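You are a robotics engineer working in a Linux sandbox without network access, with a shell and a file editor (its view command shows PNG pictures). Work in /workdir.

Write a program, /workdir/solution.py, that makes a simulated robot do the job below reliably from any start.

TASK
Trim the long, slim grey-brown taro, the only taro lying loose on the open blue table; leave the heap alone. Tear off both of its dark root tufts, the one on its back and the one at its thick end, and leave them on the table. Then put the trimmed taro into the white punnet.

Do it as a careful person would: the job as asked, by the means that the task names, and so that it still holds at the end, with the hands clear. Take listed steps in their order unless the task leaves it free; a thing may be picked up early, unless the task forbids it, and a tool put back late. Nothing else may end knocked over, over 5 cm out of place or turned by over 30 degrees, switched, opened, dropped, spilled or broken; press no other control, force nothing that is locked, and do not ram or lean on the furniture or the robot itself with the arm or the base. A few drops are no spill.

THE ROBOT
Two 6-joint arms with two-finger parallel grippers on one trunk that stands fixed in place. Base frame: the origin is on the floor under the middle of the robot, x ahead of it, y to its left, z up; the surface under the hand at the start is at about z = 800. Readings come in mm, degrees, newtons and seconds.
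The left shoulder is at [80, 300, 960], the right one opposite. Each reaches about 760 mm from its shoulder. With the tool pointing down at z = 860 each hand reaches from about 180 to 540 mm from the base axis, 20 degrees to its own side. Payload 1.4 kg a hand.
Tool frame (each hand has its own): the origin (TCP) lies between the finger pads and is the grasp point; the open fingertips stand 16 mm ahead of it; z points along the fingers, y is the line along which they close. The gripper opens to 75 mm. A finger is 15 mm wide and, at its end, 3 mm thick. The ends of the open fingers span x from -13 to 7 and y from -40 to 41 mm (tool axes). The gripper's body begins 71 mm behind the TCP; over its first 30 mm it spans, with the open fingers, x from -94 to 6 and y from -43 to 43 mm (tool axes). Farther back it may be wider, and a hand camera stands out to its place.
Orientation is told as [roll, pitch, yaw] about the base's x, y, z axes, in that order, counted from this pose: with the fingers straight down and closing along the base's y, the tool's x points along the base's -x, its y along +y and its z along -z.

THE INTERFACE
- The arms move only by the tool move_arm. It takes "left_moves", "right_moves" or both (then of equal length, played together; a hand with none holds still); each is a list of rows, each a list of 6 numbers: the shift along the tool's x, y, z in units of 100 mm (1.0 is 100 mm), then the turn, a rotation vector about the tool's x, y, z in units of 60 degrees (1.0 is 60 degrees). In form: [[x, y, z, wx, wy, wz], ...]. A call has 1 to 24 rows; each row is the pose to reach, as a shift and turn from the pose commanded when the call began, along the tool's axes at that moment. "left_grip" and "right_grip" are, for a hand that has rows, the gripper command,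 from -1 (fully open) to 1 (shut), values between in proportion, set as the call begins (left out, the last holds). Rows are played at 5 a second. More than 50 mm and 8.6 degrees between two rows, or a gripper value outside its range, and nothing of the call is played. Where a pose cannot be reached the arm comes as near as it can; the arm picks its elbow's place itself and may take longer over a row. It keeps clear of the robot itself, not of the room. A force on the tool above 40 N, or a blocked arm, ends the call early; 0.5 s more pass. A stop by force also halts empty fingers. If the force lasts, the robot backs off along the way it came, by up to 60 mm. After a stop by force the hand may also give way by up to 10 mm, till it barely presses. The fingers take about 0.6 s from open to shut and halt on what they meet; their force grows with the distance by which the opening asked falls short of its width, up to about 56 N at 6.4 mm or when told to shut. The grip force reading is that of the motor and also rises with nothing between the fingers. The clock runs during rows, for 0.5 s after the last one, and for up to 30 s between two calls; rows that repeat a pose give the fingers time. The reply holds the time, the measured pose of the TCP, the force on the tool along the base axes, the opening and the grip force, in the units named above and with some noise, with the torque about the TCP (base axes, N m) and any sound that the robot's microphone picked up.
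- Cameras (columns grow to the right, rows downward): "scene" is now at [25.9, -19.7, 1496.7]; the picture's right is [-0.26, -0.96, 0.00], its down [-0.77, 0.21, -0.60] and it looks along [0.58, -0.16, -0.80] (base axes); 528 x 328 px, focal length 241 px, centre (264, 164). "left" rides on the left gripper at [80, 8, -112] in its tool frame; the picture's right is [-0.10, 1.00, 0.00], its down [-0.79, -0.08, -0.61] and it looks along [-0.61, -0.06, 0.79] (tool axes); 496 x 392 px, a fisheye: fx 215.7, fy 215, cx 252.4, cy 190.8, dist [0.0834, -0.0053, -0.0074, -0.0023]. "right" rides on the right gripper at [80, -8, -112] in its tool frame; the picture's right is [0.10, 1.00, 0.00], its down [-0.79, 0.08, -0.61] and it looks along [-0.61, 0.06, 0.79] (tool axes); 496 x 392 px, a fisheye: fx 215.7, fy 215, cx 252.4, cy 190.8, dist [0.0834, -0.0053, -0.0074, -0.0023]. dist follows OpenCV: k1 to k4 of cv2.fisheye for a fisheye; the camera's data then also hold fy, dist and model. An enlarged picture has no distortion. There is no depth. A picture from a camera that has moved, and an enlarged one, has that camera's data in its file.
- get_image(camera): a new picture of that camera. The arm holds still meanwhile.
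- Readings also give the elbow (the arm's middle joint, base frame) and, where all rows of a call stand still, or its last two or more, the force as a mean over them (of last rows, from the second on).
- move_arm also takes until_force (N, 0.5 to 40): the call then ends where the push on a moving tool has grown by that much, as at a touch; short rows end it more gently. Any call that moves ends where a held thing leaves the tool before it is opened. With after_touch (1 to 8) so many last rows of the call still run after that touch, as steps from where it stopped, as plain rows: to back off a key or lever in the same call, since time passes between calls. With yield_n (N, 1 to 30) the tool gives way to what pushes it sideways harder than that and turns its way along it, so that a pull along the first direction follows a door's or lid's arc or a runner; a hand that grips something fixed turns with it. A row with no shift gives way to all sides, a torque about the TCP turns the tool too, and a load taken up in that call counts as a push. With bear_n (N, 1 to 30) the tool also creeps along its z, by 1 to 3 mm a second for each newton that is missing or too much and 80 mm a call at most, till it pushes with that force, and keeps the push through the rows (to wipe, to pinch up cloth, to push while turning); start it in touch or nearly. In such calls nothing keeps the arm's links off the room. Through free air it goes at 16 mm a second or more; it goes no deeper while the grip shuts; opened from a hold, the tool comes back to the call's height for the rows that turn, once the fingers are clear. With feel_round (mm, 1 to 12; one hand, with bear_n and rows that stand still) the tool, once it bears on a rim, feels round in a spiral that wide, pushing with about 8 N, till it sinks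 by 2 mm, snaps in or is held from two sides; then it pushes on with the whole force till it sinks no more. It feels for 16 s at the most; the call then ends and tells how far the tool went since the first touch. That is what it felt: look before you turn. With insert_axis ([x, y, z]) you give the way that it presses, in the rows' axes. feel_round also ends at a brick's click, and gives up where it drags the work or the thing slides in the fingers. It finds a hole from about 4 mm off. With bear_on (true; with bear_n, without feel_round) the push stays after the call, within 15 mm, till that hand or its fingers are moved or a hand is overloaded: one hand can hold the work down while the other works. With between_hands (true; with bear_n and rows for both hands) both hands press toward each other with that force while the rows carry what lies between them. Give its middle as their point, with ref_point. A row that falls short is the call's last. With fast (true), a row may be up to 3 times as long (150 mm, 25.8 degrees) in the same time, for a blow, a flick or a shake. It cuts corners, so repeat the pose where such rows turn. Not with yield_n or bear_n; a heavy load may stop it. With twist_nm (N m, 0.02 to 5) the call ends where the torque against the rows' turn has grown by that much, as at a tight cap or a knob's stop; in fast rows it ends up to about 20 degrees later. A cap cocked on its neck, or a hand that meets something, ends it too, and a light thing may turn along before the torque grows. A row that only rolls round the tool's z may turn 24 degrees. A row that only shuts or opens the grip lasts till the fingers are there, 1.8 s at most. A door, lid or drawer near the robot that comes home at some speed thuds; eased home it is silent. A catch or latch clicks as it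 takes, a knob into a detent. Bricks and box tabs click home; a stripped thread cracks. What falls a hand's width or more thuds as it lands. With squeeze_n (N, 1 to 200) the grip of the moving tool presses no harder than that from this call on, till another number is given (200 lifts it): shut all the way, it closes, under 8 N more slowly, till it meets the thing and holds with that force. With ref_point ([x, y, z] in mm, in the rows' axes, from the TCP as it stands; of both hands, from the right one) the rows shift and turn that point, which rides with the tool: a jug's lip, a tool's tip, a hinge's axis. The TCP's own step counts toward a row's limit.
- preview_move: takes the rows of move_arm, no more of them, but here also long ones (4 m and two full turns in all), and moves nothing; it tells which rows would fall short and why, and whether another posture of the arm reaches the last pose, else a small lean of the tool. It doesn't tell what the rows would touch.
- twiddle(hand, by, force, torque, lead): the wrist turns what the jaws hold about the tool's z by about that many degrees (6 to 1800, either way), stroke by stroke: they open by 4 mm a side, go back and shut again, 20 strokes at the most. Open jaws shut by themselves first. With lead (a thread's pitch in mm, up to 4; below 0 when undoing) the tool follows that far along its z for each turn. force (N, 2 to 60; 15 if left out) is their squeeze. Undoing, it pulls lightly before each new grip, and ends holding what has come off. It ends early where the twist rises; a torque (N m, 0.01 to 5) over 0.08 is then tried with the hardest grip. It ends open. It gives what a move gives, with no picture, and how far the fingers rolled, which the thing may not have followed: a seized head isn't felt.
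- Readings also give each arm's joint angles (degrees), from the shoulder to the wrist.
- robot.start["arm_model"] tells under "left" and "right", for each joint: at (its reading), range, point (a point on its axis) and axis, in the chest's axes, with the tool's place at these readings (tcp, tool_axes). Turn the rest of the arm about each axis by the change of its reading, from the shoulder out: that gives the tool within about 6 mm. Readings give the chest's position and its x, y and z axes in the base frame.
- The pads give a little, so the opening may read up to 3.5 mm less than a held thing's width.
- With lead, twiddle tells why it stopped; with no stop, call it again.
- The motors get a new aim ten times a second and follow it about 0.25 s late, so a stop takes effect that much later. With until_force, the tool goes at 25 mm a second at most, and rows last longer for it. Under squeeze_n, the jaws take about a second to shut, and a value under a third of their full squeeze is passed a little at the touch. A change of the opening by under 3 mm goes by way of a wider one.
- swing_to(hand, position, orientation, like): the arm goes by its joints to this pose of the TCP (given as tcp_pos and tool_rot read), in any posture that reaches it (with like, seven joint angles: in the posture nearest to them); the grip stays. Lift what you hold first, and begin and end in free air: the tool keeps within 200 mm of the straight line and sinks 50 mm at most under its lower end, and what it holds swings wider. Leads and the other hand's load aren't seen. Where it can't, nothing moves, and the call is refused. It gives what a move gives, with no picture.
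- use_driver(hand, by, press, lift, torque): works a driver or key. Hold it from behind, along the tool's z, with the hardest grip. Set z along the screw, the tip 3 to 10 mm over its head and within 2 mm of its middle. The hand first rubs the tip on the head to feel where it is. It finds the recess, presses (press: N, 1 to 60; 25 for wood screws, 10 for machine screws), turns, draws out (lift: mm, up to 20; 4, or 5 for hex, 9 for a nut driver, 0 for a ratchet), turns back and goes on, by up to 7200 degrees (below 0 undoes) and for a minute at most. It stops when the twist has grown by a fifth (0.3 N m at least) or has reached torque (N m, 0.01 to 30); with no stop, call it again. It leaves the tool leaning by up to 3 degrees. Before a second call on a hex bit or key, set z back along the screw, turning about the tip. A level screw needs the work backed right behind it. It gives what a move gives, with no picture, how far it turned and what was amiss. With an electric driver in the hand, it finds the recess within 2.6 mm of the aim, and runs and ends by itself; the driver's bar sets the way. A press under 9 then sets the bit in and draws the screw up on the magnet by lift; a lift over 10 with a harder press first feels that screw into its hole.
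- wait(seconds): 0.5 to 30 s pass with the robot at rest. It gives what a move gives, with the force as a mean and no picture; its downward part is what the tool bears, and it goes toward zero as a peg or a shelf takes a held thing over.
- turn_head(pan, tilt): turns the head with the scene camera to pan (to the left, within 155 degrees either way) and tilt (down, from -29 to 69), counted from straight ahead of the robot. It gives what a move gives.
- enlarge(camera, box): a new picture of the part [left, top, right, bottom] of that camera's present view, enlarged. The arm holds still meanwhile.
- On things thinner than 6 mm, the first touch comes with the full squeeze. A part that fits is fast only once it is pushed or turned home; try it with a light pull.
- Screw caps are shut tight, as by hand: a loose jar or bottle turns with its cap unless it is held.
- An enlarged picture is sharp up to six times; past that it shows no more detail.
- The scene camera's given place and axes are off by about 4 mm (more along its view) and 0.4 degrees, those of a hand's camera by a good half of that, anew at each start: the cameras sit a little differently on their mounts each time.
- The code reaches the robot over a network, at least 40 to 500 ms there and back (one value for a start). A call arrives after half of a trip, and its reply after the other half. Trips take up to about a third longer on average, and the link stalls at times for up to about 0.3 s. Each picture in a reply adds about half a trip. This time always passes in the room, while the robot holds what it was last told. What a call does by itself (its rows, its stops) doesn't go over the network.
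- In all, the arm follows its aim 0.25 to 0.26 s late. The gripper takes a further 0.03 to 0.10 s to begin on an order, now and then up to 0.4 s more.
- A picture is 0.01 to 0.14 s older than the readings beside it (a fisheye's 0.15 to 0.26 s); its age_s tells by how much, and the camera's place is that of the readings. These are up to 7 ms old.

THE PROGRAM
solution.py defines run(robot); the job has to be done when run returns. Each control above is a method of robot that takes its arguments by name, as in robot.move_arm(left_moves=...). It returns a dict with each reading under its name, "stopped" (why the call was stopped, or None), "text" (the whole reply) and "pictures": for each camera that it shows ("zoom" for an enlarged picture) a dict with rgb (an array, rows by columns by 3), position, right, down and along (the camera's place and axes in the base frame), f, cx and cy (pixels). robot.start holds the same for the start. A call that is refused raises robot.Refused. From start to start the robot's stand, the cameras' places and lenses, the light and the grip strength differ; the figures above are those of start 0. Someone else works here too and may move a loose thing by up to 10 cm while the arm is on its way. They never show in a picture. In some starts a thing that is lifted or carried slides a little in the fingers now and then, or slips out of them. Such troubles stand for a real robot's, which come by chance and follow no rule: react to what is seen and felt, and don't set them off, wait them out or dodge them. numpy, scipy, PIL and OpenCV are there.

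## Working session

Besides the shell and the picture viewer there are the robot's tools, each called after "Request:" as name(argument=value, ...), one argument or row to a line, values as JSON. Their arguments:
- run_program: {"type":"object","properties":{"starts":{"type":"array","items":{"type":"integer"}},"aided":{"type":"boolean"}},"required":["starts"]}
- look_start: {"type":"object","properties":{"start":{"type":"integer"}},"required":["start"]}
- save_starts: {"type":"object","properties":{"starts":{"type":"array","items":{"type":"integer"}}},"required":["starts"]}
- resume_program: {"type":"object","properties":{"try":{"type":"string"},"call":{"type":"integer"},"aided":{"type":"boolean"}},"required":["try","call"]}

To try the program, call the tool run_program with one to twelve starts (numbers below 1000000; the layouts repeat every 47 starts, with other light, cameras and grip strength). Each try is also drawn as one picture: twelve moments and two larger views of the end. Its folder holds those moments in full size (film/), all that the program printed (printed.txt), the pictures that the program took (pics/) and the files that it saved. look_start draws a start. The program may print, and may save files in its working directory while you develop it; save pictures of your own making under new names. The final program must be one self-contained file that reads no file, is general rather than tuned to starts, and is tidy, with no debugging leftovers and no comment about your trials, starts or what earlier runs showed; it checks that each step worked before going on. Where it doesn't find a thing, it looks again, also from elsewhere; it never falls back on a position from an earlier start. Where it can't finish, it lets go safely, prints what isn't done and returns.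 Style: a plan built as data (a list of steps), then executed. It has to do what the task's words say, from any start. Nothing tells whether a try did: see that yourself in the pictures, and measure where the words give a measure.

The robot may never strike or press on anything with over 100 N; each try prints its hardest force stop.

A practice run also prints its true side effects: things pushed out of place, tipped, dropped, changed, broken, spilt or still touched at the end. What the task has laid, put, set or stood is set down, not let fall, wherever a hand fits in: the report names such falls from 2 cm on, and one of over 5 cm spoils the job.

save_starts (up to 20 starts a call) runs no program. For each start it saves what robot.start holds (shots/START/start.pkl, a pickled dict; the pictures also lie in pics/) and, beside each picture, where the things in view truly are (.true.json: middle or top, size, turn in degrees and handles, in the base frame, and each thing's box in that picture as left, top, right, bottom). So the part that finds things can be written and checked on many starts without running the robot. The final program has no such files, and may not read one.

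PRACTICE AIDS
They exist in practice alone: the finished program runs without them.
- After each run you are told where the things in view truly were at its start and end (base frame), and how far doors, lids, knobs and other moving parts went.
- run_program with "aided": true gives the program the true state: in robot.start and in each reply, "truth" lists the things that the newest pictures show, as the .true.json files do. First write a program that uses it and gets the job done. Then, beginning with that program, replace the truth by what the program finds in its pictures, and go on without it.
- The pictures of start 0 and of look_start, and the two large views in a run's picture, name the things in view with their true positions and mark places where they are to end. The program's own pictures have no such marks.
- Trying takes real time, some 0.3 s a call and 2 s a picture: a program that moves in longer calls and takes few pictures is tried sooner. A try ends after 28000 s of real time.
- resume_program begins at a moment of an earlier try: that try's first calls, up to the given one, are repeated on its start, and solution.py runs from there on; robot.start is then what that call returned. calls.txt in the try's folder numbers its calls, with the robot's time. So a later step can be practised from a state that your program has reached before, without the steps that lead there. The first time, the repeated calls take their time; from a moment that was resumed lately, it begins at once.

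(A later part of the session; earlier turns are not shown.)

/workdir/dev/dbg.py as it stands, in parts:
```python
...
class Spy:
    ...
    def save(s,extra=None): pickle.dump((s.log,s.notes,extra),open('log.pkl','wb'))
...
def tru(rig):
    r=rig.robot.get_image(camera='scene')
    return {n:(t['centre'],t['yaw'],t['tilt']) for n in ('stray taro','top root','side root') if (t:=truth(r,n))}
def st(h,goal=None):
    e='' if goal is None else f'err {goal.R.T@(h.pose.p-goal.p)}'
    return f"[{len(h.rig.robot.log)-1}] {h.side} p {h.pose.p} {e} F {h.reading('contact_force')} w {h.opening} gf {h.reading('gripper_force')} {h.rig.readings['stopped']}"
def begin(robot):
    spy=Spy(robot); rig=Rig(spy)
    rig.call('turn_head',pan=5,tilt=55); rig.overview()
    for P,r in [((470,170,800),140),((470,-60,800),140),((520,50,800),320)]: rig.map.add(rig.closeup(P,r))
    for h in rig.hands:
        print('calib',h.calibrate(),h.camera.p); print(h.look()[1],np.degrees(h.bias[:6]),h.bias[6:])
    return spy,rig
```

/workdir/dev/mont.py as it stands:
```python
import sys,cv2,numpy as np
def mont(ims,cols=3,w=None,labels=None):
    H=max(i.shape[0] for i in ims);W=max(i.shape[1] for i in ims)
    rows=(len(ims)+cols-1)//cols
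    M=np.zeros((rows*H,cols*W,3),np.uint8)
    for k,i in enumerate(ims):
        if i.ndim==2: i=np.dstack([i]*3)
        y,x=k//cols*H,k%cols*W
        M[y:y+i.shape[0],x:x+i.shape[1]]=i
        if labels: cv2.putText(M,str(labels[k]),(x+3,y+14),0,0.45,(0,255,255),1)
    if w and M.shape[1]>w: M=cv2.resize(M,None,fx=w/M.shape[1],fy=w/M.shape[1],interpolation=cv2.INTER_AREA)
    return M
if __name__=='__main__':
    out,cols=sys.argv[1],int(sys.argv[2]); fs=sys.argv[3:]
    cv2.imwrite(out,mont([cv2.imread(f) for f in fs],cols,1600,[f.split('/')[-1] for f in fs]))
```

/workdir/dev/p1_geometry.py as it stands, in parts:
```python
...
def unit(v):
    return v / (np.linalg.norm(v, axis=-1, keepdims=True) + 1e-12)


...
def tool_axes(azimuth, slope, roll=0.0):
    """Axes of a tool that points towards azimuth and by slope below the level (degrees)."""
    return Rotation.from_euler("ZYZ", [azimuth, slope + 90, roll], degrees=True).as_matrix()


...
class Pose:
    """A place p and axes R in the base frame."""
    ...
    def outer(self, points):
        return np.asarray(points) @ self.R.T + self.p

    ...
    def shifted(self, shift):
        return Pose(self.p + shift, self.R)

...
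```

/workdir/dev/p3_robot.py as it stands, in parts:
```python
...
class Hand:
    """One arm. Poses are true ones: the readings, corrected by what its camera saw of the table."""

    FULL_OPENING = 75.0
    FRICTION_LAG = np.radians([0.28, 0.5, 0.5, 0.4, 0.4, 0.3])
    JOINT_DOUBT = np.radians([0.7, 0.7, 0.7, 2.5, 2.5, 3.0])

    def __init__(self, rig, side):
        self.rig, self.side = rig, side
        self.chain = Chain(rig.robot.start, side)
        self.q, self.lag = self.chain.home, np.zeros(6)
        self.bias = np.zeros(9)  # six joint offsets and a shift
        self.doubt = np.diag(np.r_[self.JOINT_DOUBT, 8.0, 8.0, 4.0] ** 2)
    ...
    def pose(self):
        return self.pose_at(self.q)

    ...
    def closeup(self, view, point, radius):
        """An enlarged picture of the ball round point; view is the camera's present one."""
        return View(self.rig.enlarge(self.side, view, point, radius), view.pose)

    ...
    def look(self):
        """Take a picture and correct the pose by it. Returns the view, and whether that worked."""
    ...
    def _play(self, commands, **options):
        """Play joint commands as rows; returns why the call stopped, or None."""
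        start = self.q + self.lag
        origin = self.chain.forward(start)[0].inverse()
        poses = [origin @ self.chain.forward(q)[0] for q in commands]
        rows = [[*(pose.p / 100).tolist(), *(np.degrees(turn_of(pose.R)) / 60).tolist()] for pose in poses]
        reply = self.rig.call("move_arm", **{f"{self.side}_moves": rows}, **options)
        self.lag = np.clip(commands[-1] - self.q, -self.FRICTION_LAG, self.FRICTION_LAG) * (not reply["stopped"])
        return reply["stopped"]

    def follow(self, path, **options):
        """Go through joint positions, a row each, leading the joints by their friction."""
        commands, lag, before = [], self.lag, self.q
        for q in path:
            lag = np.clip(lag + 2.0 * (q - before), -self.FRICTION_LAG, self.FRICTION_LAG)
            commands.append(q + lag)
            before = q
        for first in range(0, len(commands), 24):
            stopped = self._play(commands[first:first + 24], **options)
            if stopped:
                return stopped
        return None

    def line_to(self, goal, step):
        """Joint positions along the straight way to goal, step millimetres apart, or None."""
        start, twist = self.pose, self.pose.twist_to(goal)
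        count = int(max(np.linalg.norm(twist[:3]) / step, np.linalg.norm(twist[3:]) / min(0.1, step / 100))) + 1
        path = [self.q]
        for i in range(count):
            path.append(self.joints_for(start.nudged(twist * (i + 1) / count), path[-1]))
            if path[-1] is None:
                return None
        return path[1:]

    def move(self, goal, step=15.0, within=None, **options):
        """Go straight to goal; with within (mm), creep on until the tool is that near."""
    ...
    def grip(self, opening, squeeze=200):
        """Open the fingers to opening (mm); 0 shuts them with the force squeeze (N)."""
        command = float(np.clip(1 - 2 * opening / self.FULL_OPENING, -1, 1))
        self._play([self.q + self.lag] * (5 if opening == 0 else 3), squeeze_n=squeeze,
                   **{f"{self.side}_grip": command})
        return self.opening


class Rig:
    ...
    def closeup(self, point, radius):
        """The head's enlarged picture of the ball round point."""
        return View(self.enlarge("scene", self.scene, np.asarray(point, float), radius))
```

```bash
cd /workdir/dev; python3 - <<'E'
s=open('p3_robot.py').read()
s=s.replace("np.radians([0.28, 0.5, 0.5, 0.4, 0.4, 0.3])","np.radians([0.25, 0.65, 0.5, 0.4, 0.35, 0.35])")
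s=s.replace("self.lag = np.clip(commands[-1] - self.q, -self.FRICTION_LAG, self.FRICTION_LAG) * (not reply[\"stopped\"])","self.lag = np.zeros(6) if reply[\"stopped\"] else commands[-1] - self.q")
s=s.replace("""            lag = np.clip(lag + 2.0 * (q - before), -self.FRICTION_LAG, self.FRICTION_LAG)
""","""            limit = np.maximum(self.FRICTION_LAG, np.abs(lag) - 0.25 * np.abs(q - before))
            lag = np.clip(lag + 1.0 * (q - before), -limit, limit)
""")
s=s.replace("""count = int(max(np.linalg.norm(twist[:3]) / step, np.linalg.norm(twist[3:]) / min(0.1, step / 100))) + 1""","""count = int(max(np.linalg.norm(twist[:3]) / step, np.linalg.norm(twist[3:]) / min(0.1, step / 100))) + 2""")
open('p3_robot.py','w').write(s)
E
cat p1_geometry.py p2_pictures.py p3_robot.py dbg.py > ../solution.py; cat >> ../solution.py <<'E'
def run(robot):
    spy,rig=begin(robot)
    try: go(spy,rig)
    finally: spy.save()
def go(spy,rig):
    L,R=rig.left,rig.right
    off=np.array([6,4,0.])
    c=np.array([507,126,817.])+off
    G=Pose(c+[-1,12,5],tool_axes(-90,40))
    pre=G.shifted([0,35,40])
    L.move(pre.shifted([0,0,20]),25); print(st(L,pre)); L.look(); L.move(pre,10,within=2); L.look(); print(st(L,pre))
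    L.move(G,6,within=1.2); print(st(L,G)); v,ok=L.look(); print(ok,st(L,G)); L.move(G,6,within=1.2)
    L.grip(0); print(st(L,G),tru(rig)); L.closeup(v,c,45); rig.closeup(c,80)
    W=Pose([450,70,858],tool_axes(-90,25))
    L.move(L.pose.shifted([0,0,25]),6); L.move(W,12,within=2); v,ok=L.look(); print(ok,st(L,W)); T=tru(rig); print(T)
    top=np.array(T['top root'][0])+off
    A=tool_axes(90,28)
    P=Pose(top-A@[-2,0,12],A)
    R.move(Pose([400,-150,930],tool_axes(50,50)),25); R.look()
    R.move(P.shifted(A@[0,0,-50]+[0,0,10]),20,within=2); v,ok=R.look(); print(ok,st(R,P)); R.closeup(v,top,50); rig.closeup(top,120)
    R.grip(38)
    R.move(P.shifted(A@[0,0,-20]),6,within=1.5); v,ok=R.look(); print(ok,st(R,P)); R.closeup(v,top,40)
    R.move(P,4,within=1.2); v,ok=R.look(); print(ok,st(R,P),tru(rig)); R.closeup(v,top,40); rig.closeup(top,70)
    R.grip(0); print(st(R,P),tru(rig)); R.closeup(v,top,40); rig.closeup(top,70)
    d=unit(top-L.pose.outer([-3,0,10]))
    for k in range(10):
        try: R.move(R.pose.shifted(d*6),3)
        except Trouble as e: print(e)
        print(st(R,P),'|',st(L,W),tru(rig))
    rig.closeup(top,100)
E
```

```text
(no output)
```

Request:
run_program(
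  starts=[0],
  aided=true,
)

```text
start 0: the program ran to its end; ended at 76 s after 77 calls; force stops 0; side effects: long taro is still touched; long taro/cap is still touched; picture: runs/012_start0/film.png
truly, at the start (base frame, mm): slim grey stray taro middle [507.0, 126.0, 817.0], turned -90.0 degrees; punnet middle [635.0, -80.0, 827.0], turned -90.0 degrees; right work glove middle [470.0, -396.0, 804.0], turned -94.0 degrees; top root tuft middle [508.0, 124.0, 845.0], turned -90.0 degrees; side root tuft middle [519.0, 91.0, 823.0], turned -90.0 degrees; left work glove middle [654.0, -395.0, 804.0], turned -87.0 degrees; mud cake middle [573.0, 513.0, 804.0], turned -80.0 degrees; mud cake middle [467.0, 644.0, 805.0], turned -105.0 degrees; scrubbing brush middle [797.0, 341.0, 842.0], turned -15.0 degrees; hand brush middle [820.0, -360.0, 839.0], turned -86.0 degrees
truly, at the end (base frame, mm): slim grey stray taro middle [441.0, 54.0, 857.0], turned -84.0 degrees; punnet middle [635.0, -80.0, 827.0], turned -90.0 degrees; top root tuft middle [440.0, 68.0, 918.0], turned -71.0 degrees; side root tuft middle [455.0, 23.0, 871.0], turned -84.0 degrees; scrubbing brush middle [797.0, 341.0, 842.0], turned -15.0 degrees
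 None {'stray taro': ([442.0, 59.0, 854.0], -82.0, 33), 'top root': ([445.0, 65.0, 881.0], -79.0, 33), 'side root': ([457.0, 28.0, 867.0], -82.0, 33)}
[63] right p [448.3  50.4 890.2] err [-3.4  1.7 -3. ] F [1.0, 0.7, -4.4] w 18.9 gf 55.9 None | [63] left p [446.3  72.9 855.6] err [ 3.5 -3.7 -1.6] F [0.1, 0.9, -0.1] w 35.4 gf 53.0 None {'stray taro': ([442.0, 58.0, 855.0], -82.0, 33), 'top root': ([445.0, 64.0, 882.0], -79.0, 34), 'side root': ([457.0, 27.0, 868.0], -82.0, 33)}
[65] right p [448.   51.5 898.6] err [-11.2   2.   -5.9] F [3.8, 1.7, -2.6] w 18.1 gf 55.7 None | [65] left p [445.7  70.3 857.4] err [ 0.7 -4.3  0. ] F [-0.2, 0.7, -1.2] w 35.4 gf 52.9 None {'stray taro': ([441.0, 55.0, 857.0], -83.0, 34), 'top root': ([443.0, 67.0, 893.0], -73.0, 34), 'side root': ([455.0, 23.0, 871.0], -83.0, 34)}
[67] right p [446.6  52.1 908.7] err [-20.5   3.4 -10.2] F [0.3, -0.3, -2.1] w 18.1 gf 55.7 None | [67] left p [446.3  69.5 857.7] err [ 0.  -3.7  0.6] F [-0.4, 0.4, -1.3] w 35.4 gf 52.9 None {'stray taro': ([441.0, 55.0, 857.0], -83.0, 34), 'top root': ([442.0, 67.0, 900.0], -73.0, 34), 'side root': ([455.0, 23.0, 871.0], -83.0, 34)}
[69] right p [447.   52.  913.6] err [-24.8   3.  -12.6] F [0.3, 0.9, -1.7] w 18.1 gf 56.4 None | [69] left p [446.3  69.4 857.8] err [-0.1 -3.7  0.7] F [-0.3, 1.4, -0.7] w 35.4 gf 52.5 None {'stray taro': ([441.0, 55.0, 857.0], -84.0, 34), 'top root': ([442.0, 68.0, 905.0], -72.0, 33), 'side root': ([455.0, 23.0, 871.0], -84.0, 34)}
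[71] right p [446.4  51.2 916.9] err [-27.3   3.6 -14.8] F [0.7, 0.7, -1.7] w 18.0 gf 55.8 None | [71] left p [446.4  69.3 857.8] err [-0.1 -3.6  0.7] F [-0.5, 2.0, -1.7] w 35.4 gf 52.4 None {'stray taro': ([441.0, 54.0, 857.0], -84.0, 34), 'top root': ([440.0, 68.0, 909.0], -72.0, 34), 'side root': ([455.0, 23.0, 871.0], -84.0, 34)}
[73] right p [446.5  50.4 922.9] err [-32.2   3.5 -18.3] F [0.6, 0.3, -3.1] w 18.0 gf 56.3 None | [73] left p [446.4  69.2 857.9] err [-0.3 -3.6  0.8] F [-0.6, 0.8, -1.5] w 35.4 gf 52.5 None {'stray taro': ([441.0, 54.0, 857.0], -84.0, 34), 'top root': ([440.0, 68.0, 914.0], -71.0, 34), 'side root': ([455.0, 23.0, 871.0], -84.0, 34)}
[75] right p [446.4  50.6 926.2] err [-35.2   3.6 -19.7] F [0.2, 0.5, -2.8] w 18.0 gf 55.5 None | [75] left p [446.4  69.1 858. ] err [-0.4 -3.6  0.8] F [-0.3, 0.0, -1.1] w 35.4 gf 52.4 None {'stray taro': ([441.0, 54.0, 857.0], -84.0, 34), 'top root': ([440.0, 68.0, 918.0], -71.0, 34), 'side root': ([455.0, 23.0, 871.0], -84.0, 34)}
```

```bash
cd /workdir; cat runs/012_start0/printed.txt | head -14; python3 dev/mont.py /tmp/m.png 3 $(ls runs/012_start0/pics/*zoom.png | tail -n +6)
```

```text
calib True [  84.6    7.  -114.4]
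True [-0.4  0.2 -0.1  2.7 -1.  -0. ] [12.9  7.7  1.3]
calib True [  78.1   -5.8 -108.6]
True [ 0.  -0.  -0.1  0.2 -0.1  1.7] [4.1 2.3 0.7]
[12] left p [511.3 178.8 880.9] err [-13.4  -0.7 -13.5] F [-10.5, -1.1, -0.4] w 75.0 gf 0.2 None
[15] left p [512.5 177.3 860.1] err [1.6 0.5 1. ] F [1.4, 0.8, 2.1] w 75.0 gf 0.1 None
[18] left p [511.5 141.6 821.2] err [ 0.4 -0.5  0.9] F [-3.3, 0.5, 0.4] w 75.0 gf 0.0 None
True [19] left p [511.8 141.4 820.5] err [ 0.8 -0.2  1.4] F [-3.3, 0.5, 0.4] w 75.0 gf 0.0 None
[23] left p [512.8 143.1 822.2] err [ 0.5  0.8 -1. ] F [2.9, 0.6, 0.4] w 35.9 gf 55.2 None {'stray taro': ([506.0, 126.0, 817.0], -88.0, 17), 'top root': ([507.0, 124.0, 845.0], -88.0, 17), 'side root': ([519.0, 91.0, 822.0], -88.0, 17)}
True [31] left p [447.9  68.7 856.1] err [ 1.1 -2.1  1.9] F [-1.2, -0.7, -0.9] w 35.9 gf 55.6 None
{'stray taro': ([443.0, 53.0, 855.0], -87.0, 31), 'top root': ([444.0, 59.0, 882.0], -87.0, 31), 'side root': ([455.0, 21.0, 869.0], -87.0, 31)}
True [36] right p [451.7   5.8 917.4] err [ -6.4  -1.7 -55.1] F [-8.4, -2.6, 0.1] w 75.0 gf 0.0 None
True [41] right p [450.2  33.4 894.7] err [  0.7  -0.2 -20.1] F [0.7, -1.5, 1.8] w 37.9 gf 0.0 None
True [49] right p [452.6  51.3 885.9] err [ 0.  -2.6 -0.2] F [-3.5, -5.8, 1.8] w 37.9 gf 0.1 None {'stray taro': ([445.0, 60.0, 852.0], -86.0, 31), 'top root': ([446.0, 65.0, 880.0], -86.0, 31), 'side root': ([458.0, 28.0, 865.0], -86.0, 31)}
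```

View /tmp/m.png

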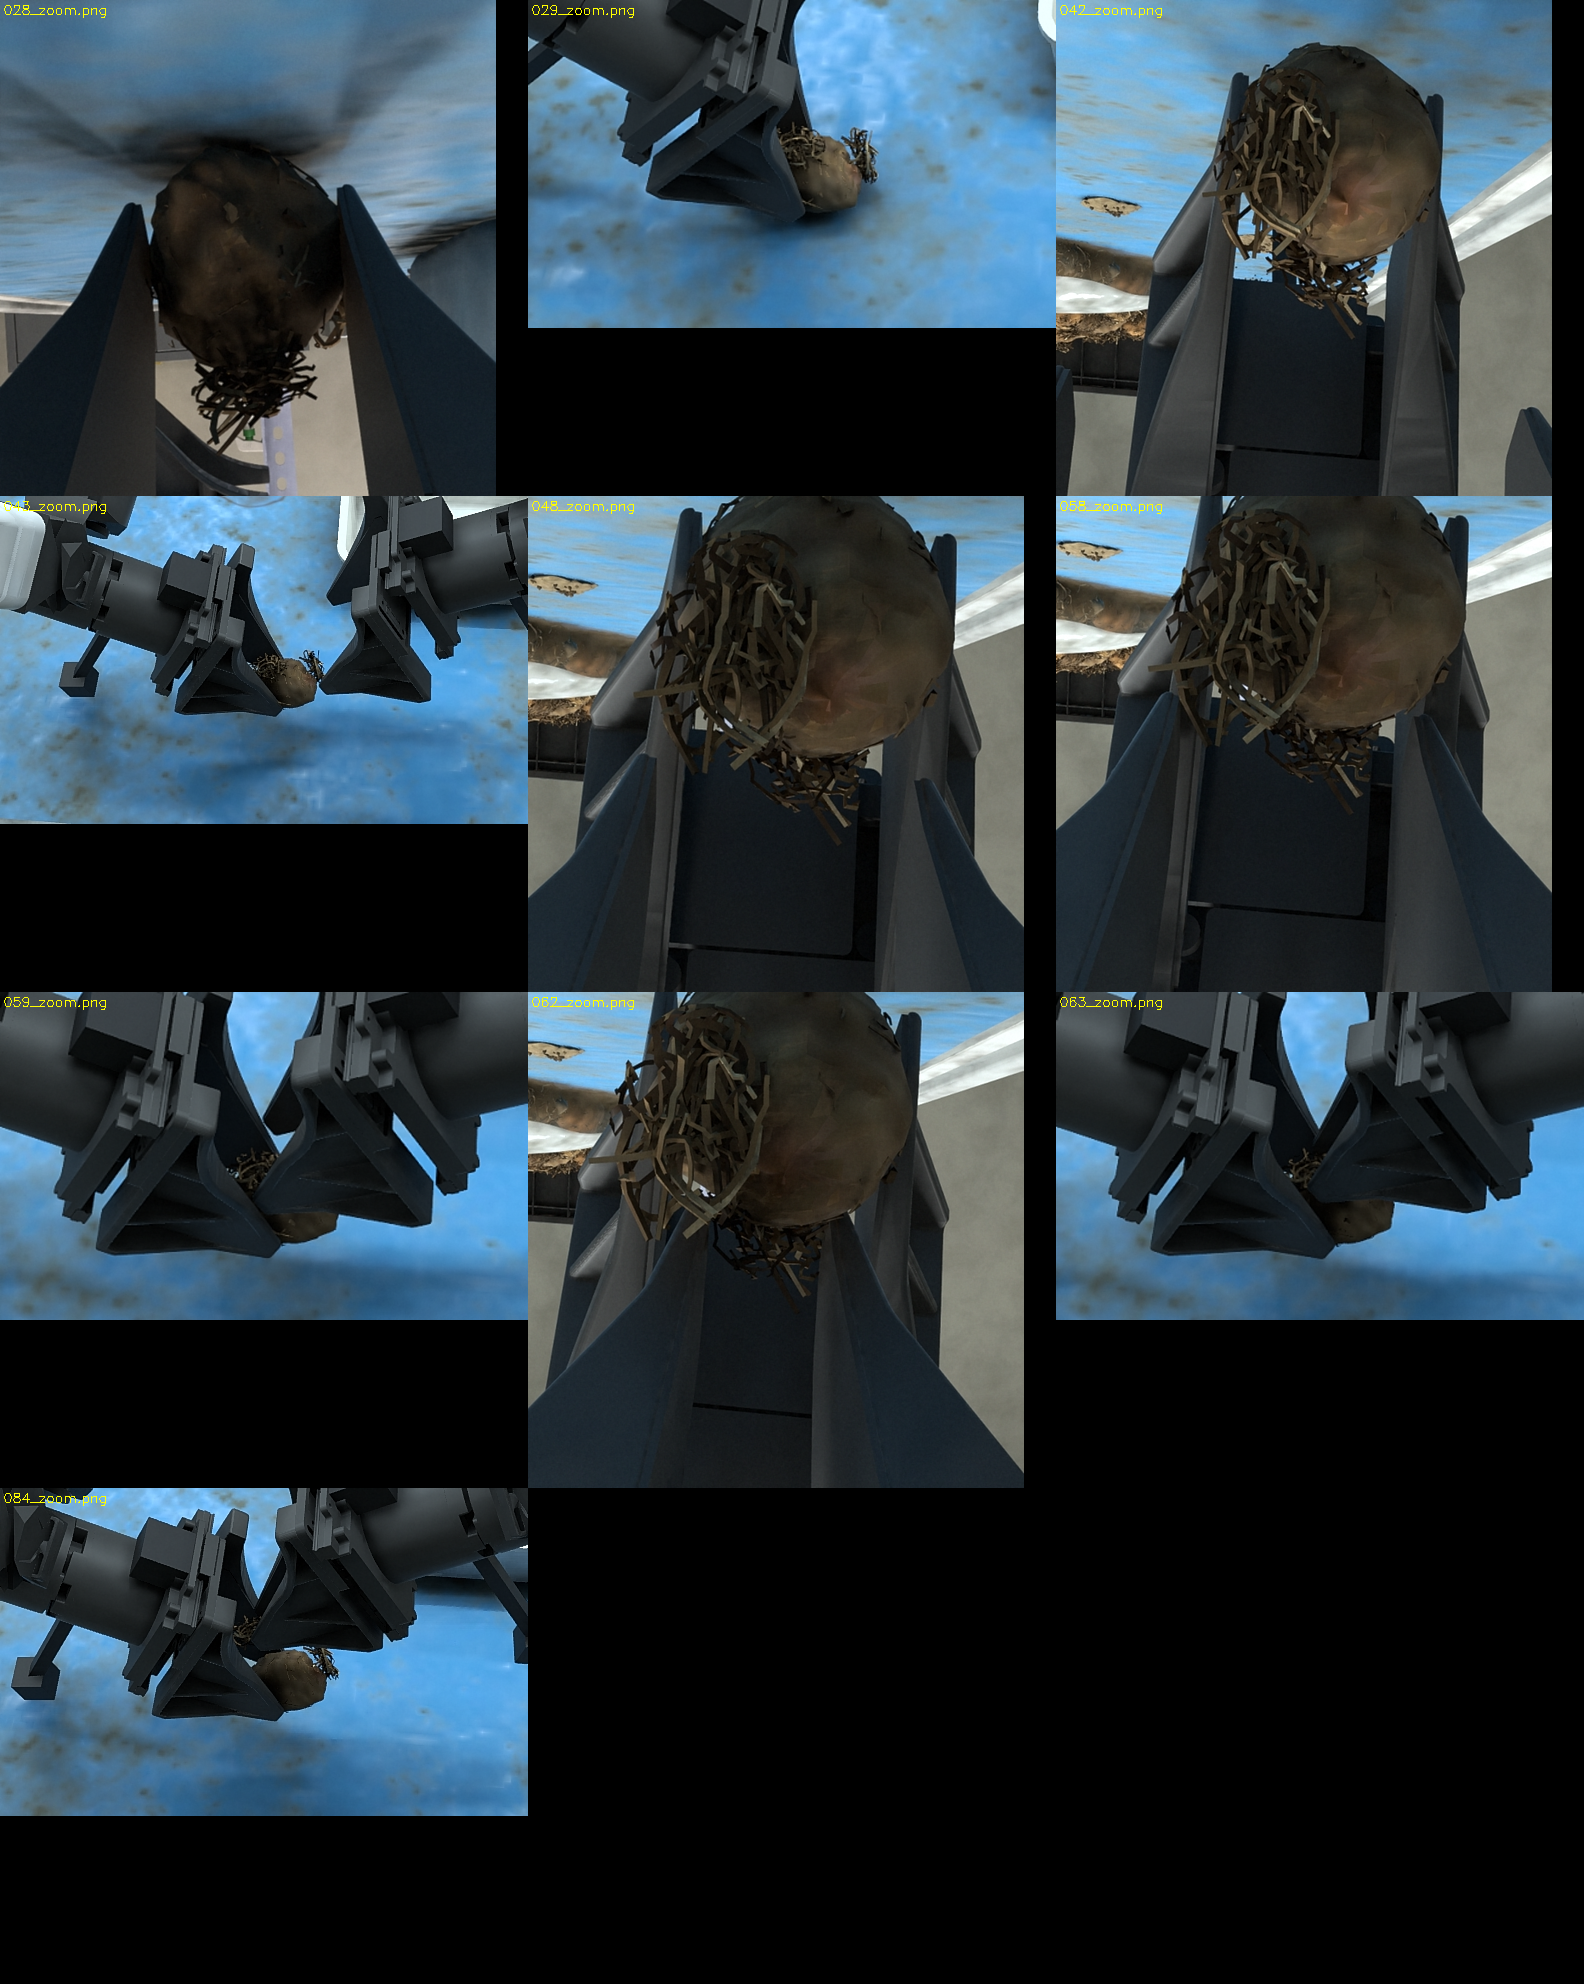

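```bash
cd /workdir; ls; ls dev runs; cat dev/p1_geometry.py
```

```text
dev
pics
runs
shots
solution.py
start0
dev:
common.py
dbg.py
kin.py
lib0.py
loc0.py
mont.py
p1_geometry.py
p2_pictures.py
p3_robot.py

runs:
002_start1
005_start0
006_start0
007_start0
007_start1
007_start3
008_start0
008_start22
009_start3
010_start0
011_start0
011_start22
012_start0
import itertools

import cv2
import numpy as np
from scipy.optimize import least_squares
from scipy.spatial.transform import Rotation

TABLE_Z = 800.0
UP = np.array([0.0, 0.0, 1.0])


class Trouble(Exception):
    """A step did not work out."""


# ------------------------------------------------------------------ geometry

def unit(v):
    return v / (np.linalg.norm(v, axis=-1, keepdims=True) + 1e-12)


def turn(vector):
    """Rotation matrix of a rotation vector in radians."""
    return cv2.Rodrigues(np.asarray(vector, float))[0]


def turn_of(matrix):
    return Rotation.from_matrix(matrix).as_rotvec()


def tool_axes(azimuth, slope, roll=0.0):
    """Axes of a tool that points towards azimuth and by slope below the level (degrees)."""
    return Rotation.from_euler("ZYZ", [azimuth, slope + 90, roll], degrees=True).as_matrix()


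def azimuth_of(v):
    return np.degrees(np.arctan2(v[1], v[0]))


class Pose:
    """A place p and axes R in the base frame."""

    def __init__(self, p, R):
        self.p, self.R = np.array(p, float), np.array(R, float)

    def __matmul__(self, other):
        return Pose(self.outer(other.p), self.R @ other.R)

    def inverse(self):
        return Pose(-self.p @ self.R, self.R.T)

    def outer(self, points):
        return np.asarray(points) @ self.R.T + self.p

    def inner(self, points):
        return (np.asarray(points) - self.p) @ self.R

    def shifted(self, shift):
        return Pose(self.p + shift, self.R)

    def nudged(self, twist):
        return Pose(self.p + twist[:3], turn(twist[3:]) @ self.R)

    def twist_to(self, other):
        return np.r_[other.p - self.p, turn_of(other.R @ self.R.T)]


class Chain:
    """Forward and inverse kinematics of one arm."""

    def __init__(self, start, side):
        model = start["arm_model"][side]
        chest = Pose(start["chest position"], np.transpose(start["chest axes"]))
        self.joints = real = [i for i, (low, high) in enumerate(model["range"]) if high > low]
        self.home = np.radians(model["at"])[real]
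        self.low, self.high = np.radians(model["range"])[real].T
        self.points = chest.outer(np.array(model["point"])[real])
        self.axes = unit(np.array(model["axis"])[real] @ chest.R.T)
        self.tool = chest @ Pose(model["tcp"], turn(turn_of(np.transpose(model["tool_axes"]))))

    def forward(self, q):
        """The tool's pose, its Jacobian and the joints' places."""
        R, t = np.eye(3), np.zeros(3)
        points, axes = np.empty((6, 3)), np.empty((6, 3))
        for i in range(6):
            points[i], axes[i] = R @ self.points[i] + t, R @ self.axes[i]
            R = R @ turn(self.axes[i] * (q[i] - self.home[i]))
            t = points[i] - R @ self.points[i]
        pose = Pose(t, R) @ self.tool
        return pose, np.vstack([np.cross(axes, pose.p - points).T, axes.T]), points

    def solve(self, goal, q, bounded=True):
        """Joint angles near q that reach goal, or None."""
        weight = np.array([1, 1, 1, 150, 150, 150.0])
        for _ in range(30):
            pose, jacobian, _ = self.forward(q)
            error, jacobian = weight * pose.twist_to(goal), weight[:, None] * jacobian
            if np.linalg.norm(error) < 0.03:
                return q
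            step = np.linalg.solve(jacobian.T @ jacobian + 30 * np.eye(6), jacobian.T @ error)
            moved = q + step * min(1.0, 0.5 / np.abs(step).max())
            moved = np.clip(moved, self.low, self.high) if bounded else moved
            if np.abs(moved - q).max() < 1e-5:
                break
            q = moved
        return None if bounded else q

    def margin(self, q):
        """Degrees left to the nearest joint stop."""
        return np.degrees(np.minimum(q - self.low, self.high - q).min())
```

```bash
cd /workdir; cat dev/p2_pictures.py
```

```text
# ------------------------------------------------------------------ pictures

def blur(image, sigma):
    return cv2.GaussianBlur(np.asarray(image, np.float32), (0, 0), sigma)


def sample(image, pixels):
    pixels = np.clip(pixels, -1e4, 1e4).astype(np.float32)
    return cv2.remap(np.asarray(image, np.float32), pixels[..., 0], pixels[..., 1], cv2.INTER_LINEAR)


def disc(radius):
    return cv2.getStructuringElement(cv2.MORPH_ELLIPSE, (2 * int(round(radius)) + 1,) * 2)


class View:
    """A picture with its camera; pose overrides the camera's place as read."""

    ANGLES = np.linspace(0, 1.45, 300)

    def __init__(self, picture, pose=None):
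        self.picture, self.rgb = picture, np.asarray(picture["rgb"])
        axes = np.transpose([picture["right"], picture["down"], picture["along"]])
        self.pose = pose or Pose(picture["position"], turn(turn_of(axes)))
        self.focal = np.array([picture["f"], picture.get("fy", picture["f"])])
        self.centre = np.array([picture["cx"], picture["cy"]]) - 0.5
        self.fisheye = picture["dist"] if picture.get("model") == "fisheye" else None
        self.size = np.array(self.rgb.shape[1::-1])

    def _bend(self, angle):
        return angle * np.polyval([*self.fisheye[::-1], 1.0], angle ** 2)

    def project(self, points):
        local = self.pose.inner(points)
        if self.fisheye is None:
            return self.centre + self.focal * local[..., :2] / np.maximum(local[..., 2:], 1e-3)
        angle = np.arctan2(np.linalg.norm(local[..., :2], axis=-1, keepdims=True), local[..., 2:])
        return self.centre + self.focal * unit(local[..., :2]) * self._bend(np.minimum(angle, self.ANGLES[-1]))

    def rays(self, pixels):
        flat = (np.asarray(pixels, float) - self.centre) / self.focal
        radius = np.linalg.norm(flat, axis=-1, keepdims=True)
        if self.fisheye is None:
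            angle = np.arctan(radius)
        else:
            angle = np.interp(radius, self._bend(self.ANGLES), self.ANGLES)
        return np.concatenate([unit(flat) * np.sin(angle), np.cos(angle)], -1) @ self.pose.R.T

    def on_level(self, pixels, z):
        rays = self.rays(pixels)
        return self.pose.p + rays * (z - self.pose.p[2]) / np.minimum(rays[..., 2:], -1e-3)

    def pixels(self):
        return np.dstack(np.meshgrid(*map(np.arange, self.size))).astype(float)

    def scale(self, point):
        """Pixels per millimetre across the line of sight at point."""
        across = unit(np.cross(point - self.pose.p, self.pose.R[:, 1]))
        return float(np.linalg.norm(self.project(point + across) - self.project(point)))

    def box(self, points):
        """The part of the picture that holds points, as enlarge takes it."""
        pixels = self.project(points)
        low = np.clip(pixels.min(0), 0, self.size - 16)
        high = np.clip(pixels.max(0), low + 16, self.size)
        return [int(x) for x in (*low, *high)]

    def tones(self, sigma=0.8):
        """Blueness (log of blue over red) and brightness."""
        rgb = blur(self.rgb, sigma) + 4
        return np.log(rgb[..., 2] / rgb[..., 0]), rgb.mean(2)

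    def bare_table(self):
        """Blueness, and the mask of what is well lit table top."""
        blueness, brightness = self.tones()
        blue = blueness > 0.3
        lit = brightness > 0.5 * (np.median(brightness[blue]) if blue.any() else 255)
        return blueness, lit & (blur(blue & lit, 6) > 0.15)


class TableMap:
    """The stains of the table top as the head sees them; hand cameras are placed against it."""

    CORNER, CELL, SHAPE = np.array([200.0, -500.0]), 1.25, (880, 560)
    ROUNDS = ((20, 40, 20, 5.0), (16, 10, 16, 2.0), (14, 4, 12, 1.0))  # patch, reach, spacing, tolerance

    def __init__(self):
        self.blueness = np.zeros(self.SHAPE, np.float32)
        self.known = np.zeros(self.SHAPE, bool)

    def add(self, view):
        xy = self.CORNER + self.CELL * np.dstack(np.meshgrid(*map(np.arange, self.SHAPE[::-1])))
        pixels = view.project(np.dstack([xy, np.full(self.SHAPE, TABLE_Z)]))
        blueness, bare = view.bare_table()
        new = (sample(bare, pixels) > 0.99) & ~self.known
        self.blueness[new] = sample(blueness, pixels)[new]
        self.known |= new

    def _render(self, view):
        pixels = view.pixels()
        cells = (view.on_level(pixels, TABLE_Z)[..., :2] - self.CORNER) / self.CELL
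        return sample(self.blueness, cells), (sample(self.known, cells) > 0.9) & (view.rays(pixels)[..., 2] < -0.15)

    @staticmethod
    def _detail(image, mask):
        fine, coarse = (blur(image * mask, s) / (blur(mask, s) + 1e-3) for s in (1.2, 8))
        return (fine - coarse) * mask

    @staticmethod
    def _match(expected, seen, usable, half, reach, spacing):
        """Pairs of pixels that show the same patch of table."""
        seen = np.pad(seen, reach)
        pairs = []
        for y, x in itertools.product(*(range(half, n - half, spacing) for n in expected.shape)):
            patch = np.s_[y - half:y + half + 1, x - half:x + half + 1]
            if usable[patch].mean() < 0.9 or expected[patch].std() < 0.015:
                continue
            window = seen[y - half:y + half + 1 + 2 * reach, x - half:x + half + 1 + 2 * reach]
            score = cv2.matchTemplate(window, expected[patch], cv2.TM_CCOEFF_NORMED)
            _, best, _, (i, j) = cv2.minMaxLoc(score)
            if best > 0.55 and 0 < i < 2 * reach and 0 < j < 2 * reach:
                di, dj = (0.5 * (a - c) / min(a - 2 * b + c, -1e-6)
                          for a, b, c in (score[j, i - 1:i + 2], score[j - 1:j + 2, i]))
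                pairs.append([(x, y), (x + i - reach + di, y + j - reach + dj)])
        return np.array(pairs).reshape(-1, 2, 2)

    def locate(self, view):
        """The camera's true pose, or None if too little of the table is recognised."""
        blueness, bare = view.bare_table()
        seen = self._detail(blueness, bare)
        for half, reach, spacing, tolerance in self.ROUNDS:
            rendered, known = self._render(view)
            pairs = self._match(self._detail(rendered, known), seen, known & bare, half, reach, spacing)
            if len(pairs) < 10:
                return None
            points = view.on_level(pairs[:, 0], TABLE_Z)

            def misses(twist):
                return View(view.picture, view.pose.nudged(twist)).project(points) - pairs[:, 1]

            def cost(twist):
                return np.r_[misses(twist).ravel() / tolerance, twist[:3] / 15, twist[3:] / 0.1]

            twist = np.zeros(6)
            for width in (2.4, 0.6):
                twist = least_squares(cost, twist, loss="cauchy", f_scale=width, x_scale=[1] * 3 + [0.01] * 3).x
            agreeing = np.linalg.norm(misses(twist), axis=1) < 1.5
            view = View(view.picture, view.pose.nudged(twist))
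        return view.pose if agreeing.sum() >= max(25, 0.4 * len(agreeing)) else None


def find_fingertip(view, expected):
    """The pixel of the apex of the dark finger that should end at the point expected, or None."""
    scale, (u, v) = view.scale(expected), view.project(expected)
    left, top = int(u - 14 * scale), int(v - 12 * scale)
    if min(left, top) < 0:
        return None
    window = view.tones()[1][top:int(v + 20 * scale), left:int(u + 14 * scale)]
    dark = window < (0.65 * np.percentile(window, 8) + 0.35 * np.percentile(window, 70))
    dark = cv2.morphologyEx(dark.astype(np.uint8), cv2.MORPH_OPEN, disc(0.4 * scale))
    _, labels = cv2.connectedComponents(dark)
    if not labels[-1].any():
        return None
    rows, columns = np.nonzero(labels == np.bincount(labels[-1][labels[-1] > 0]).argmax())
    apex = np.array([columns[rows <= rows.min() + 0.6 * scale].mean() + left, rows.min() + top])
    return apex if np.linalg.norm(apex - (u, v)) < 9 * scale else None
```

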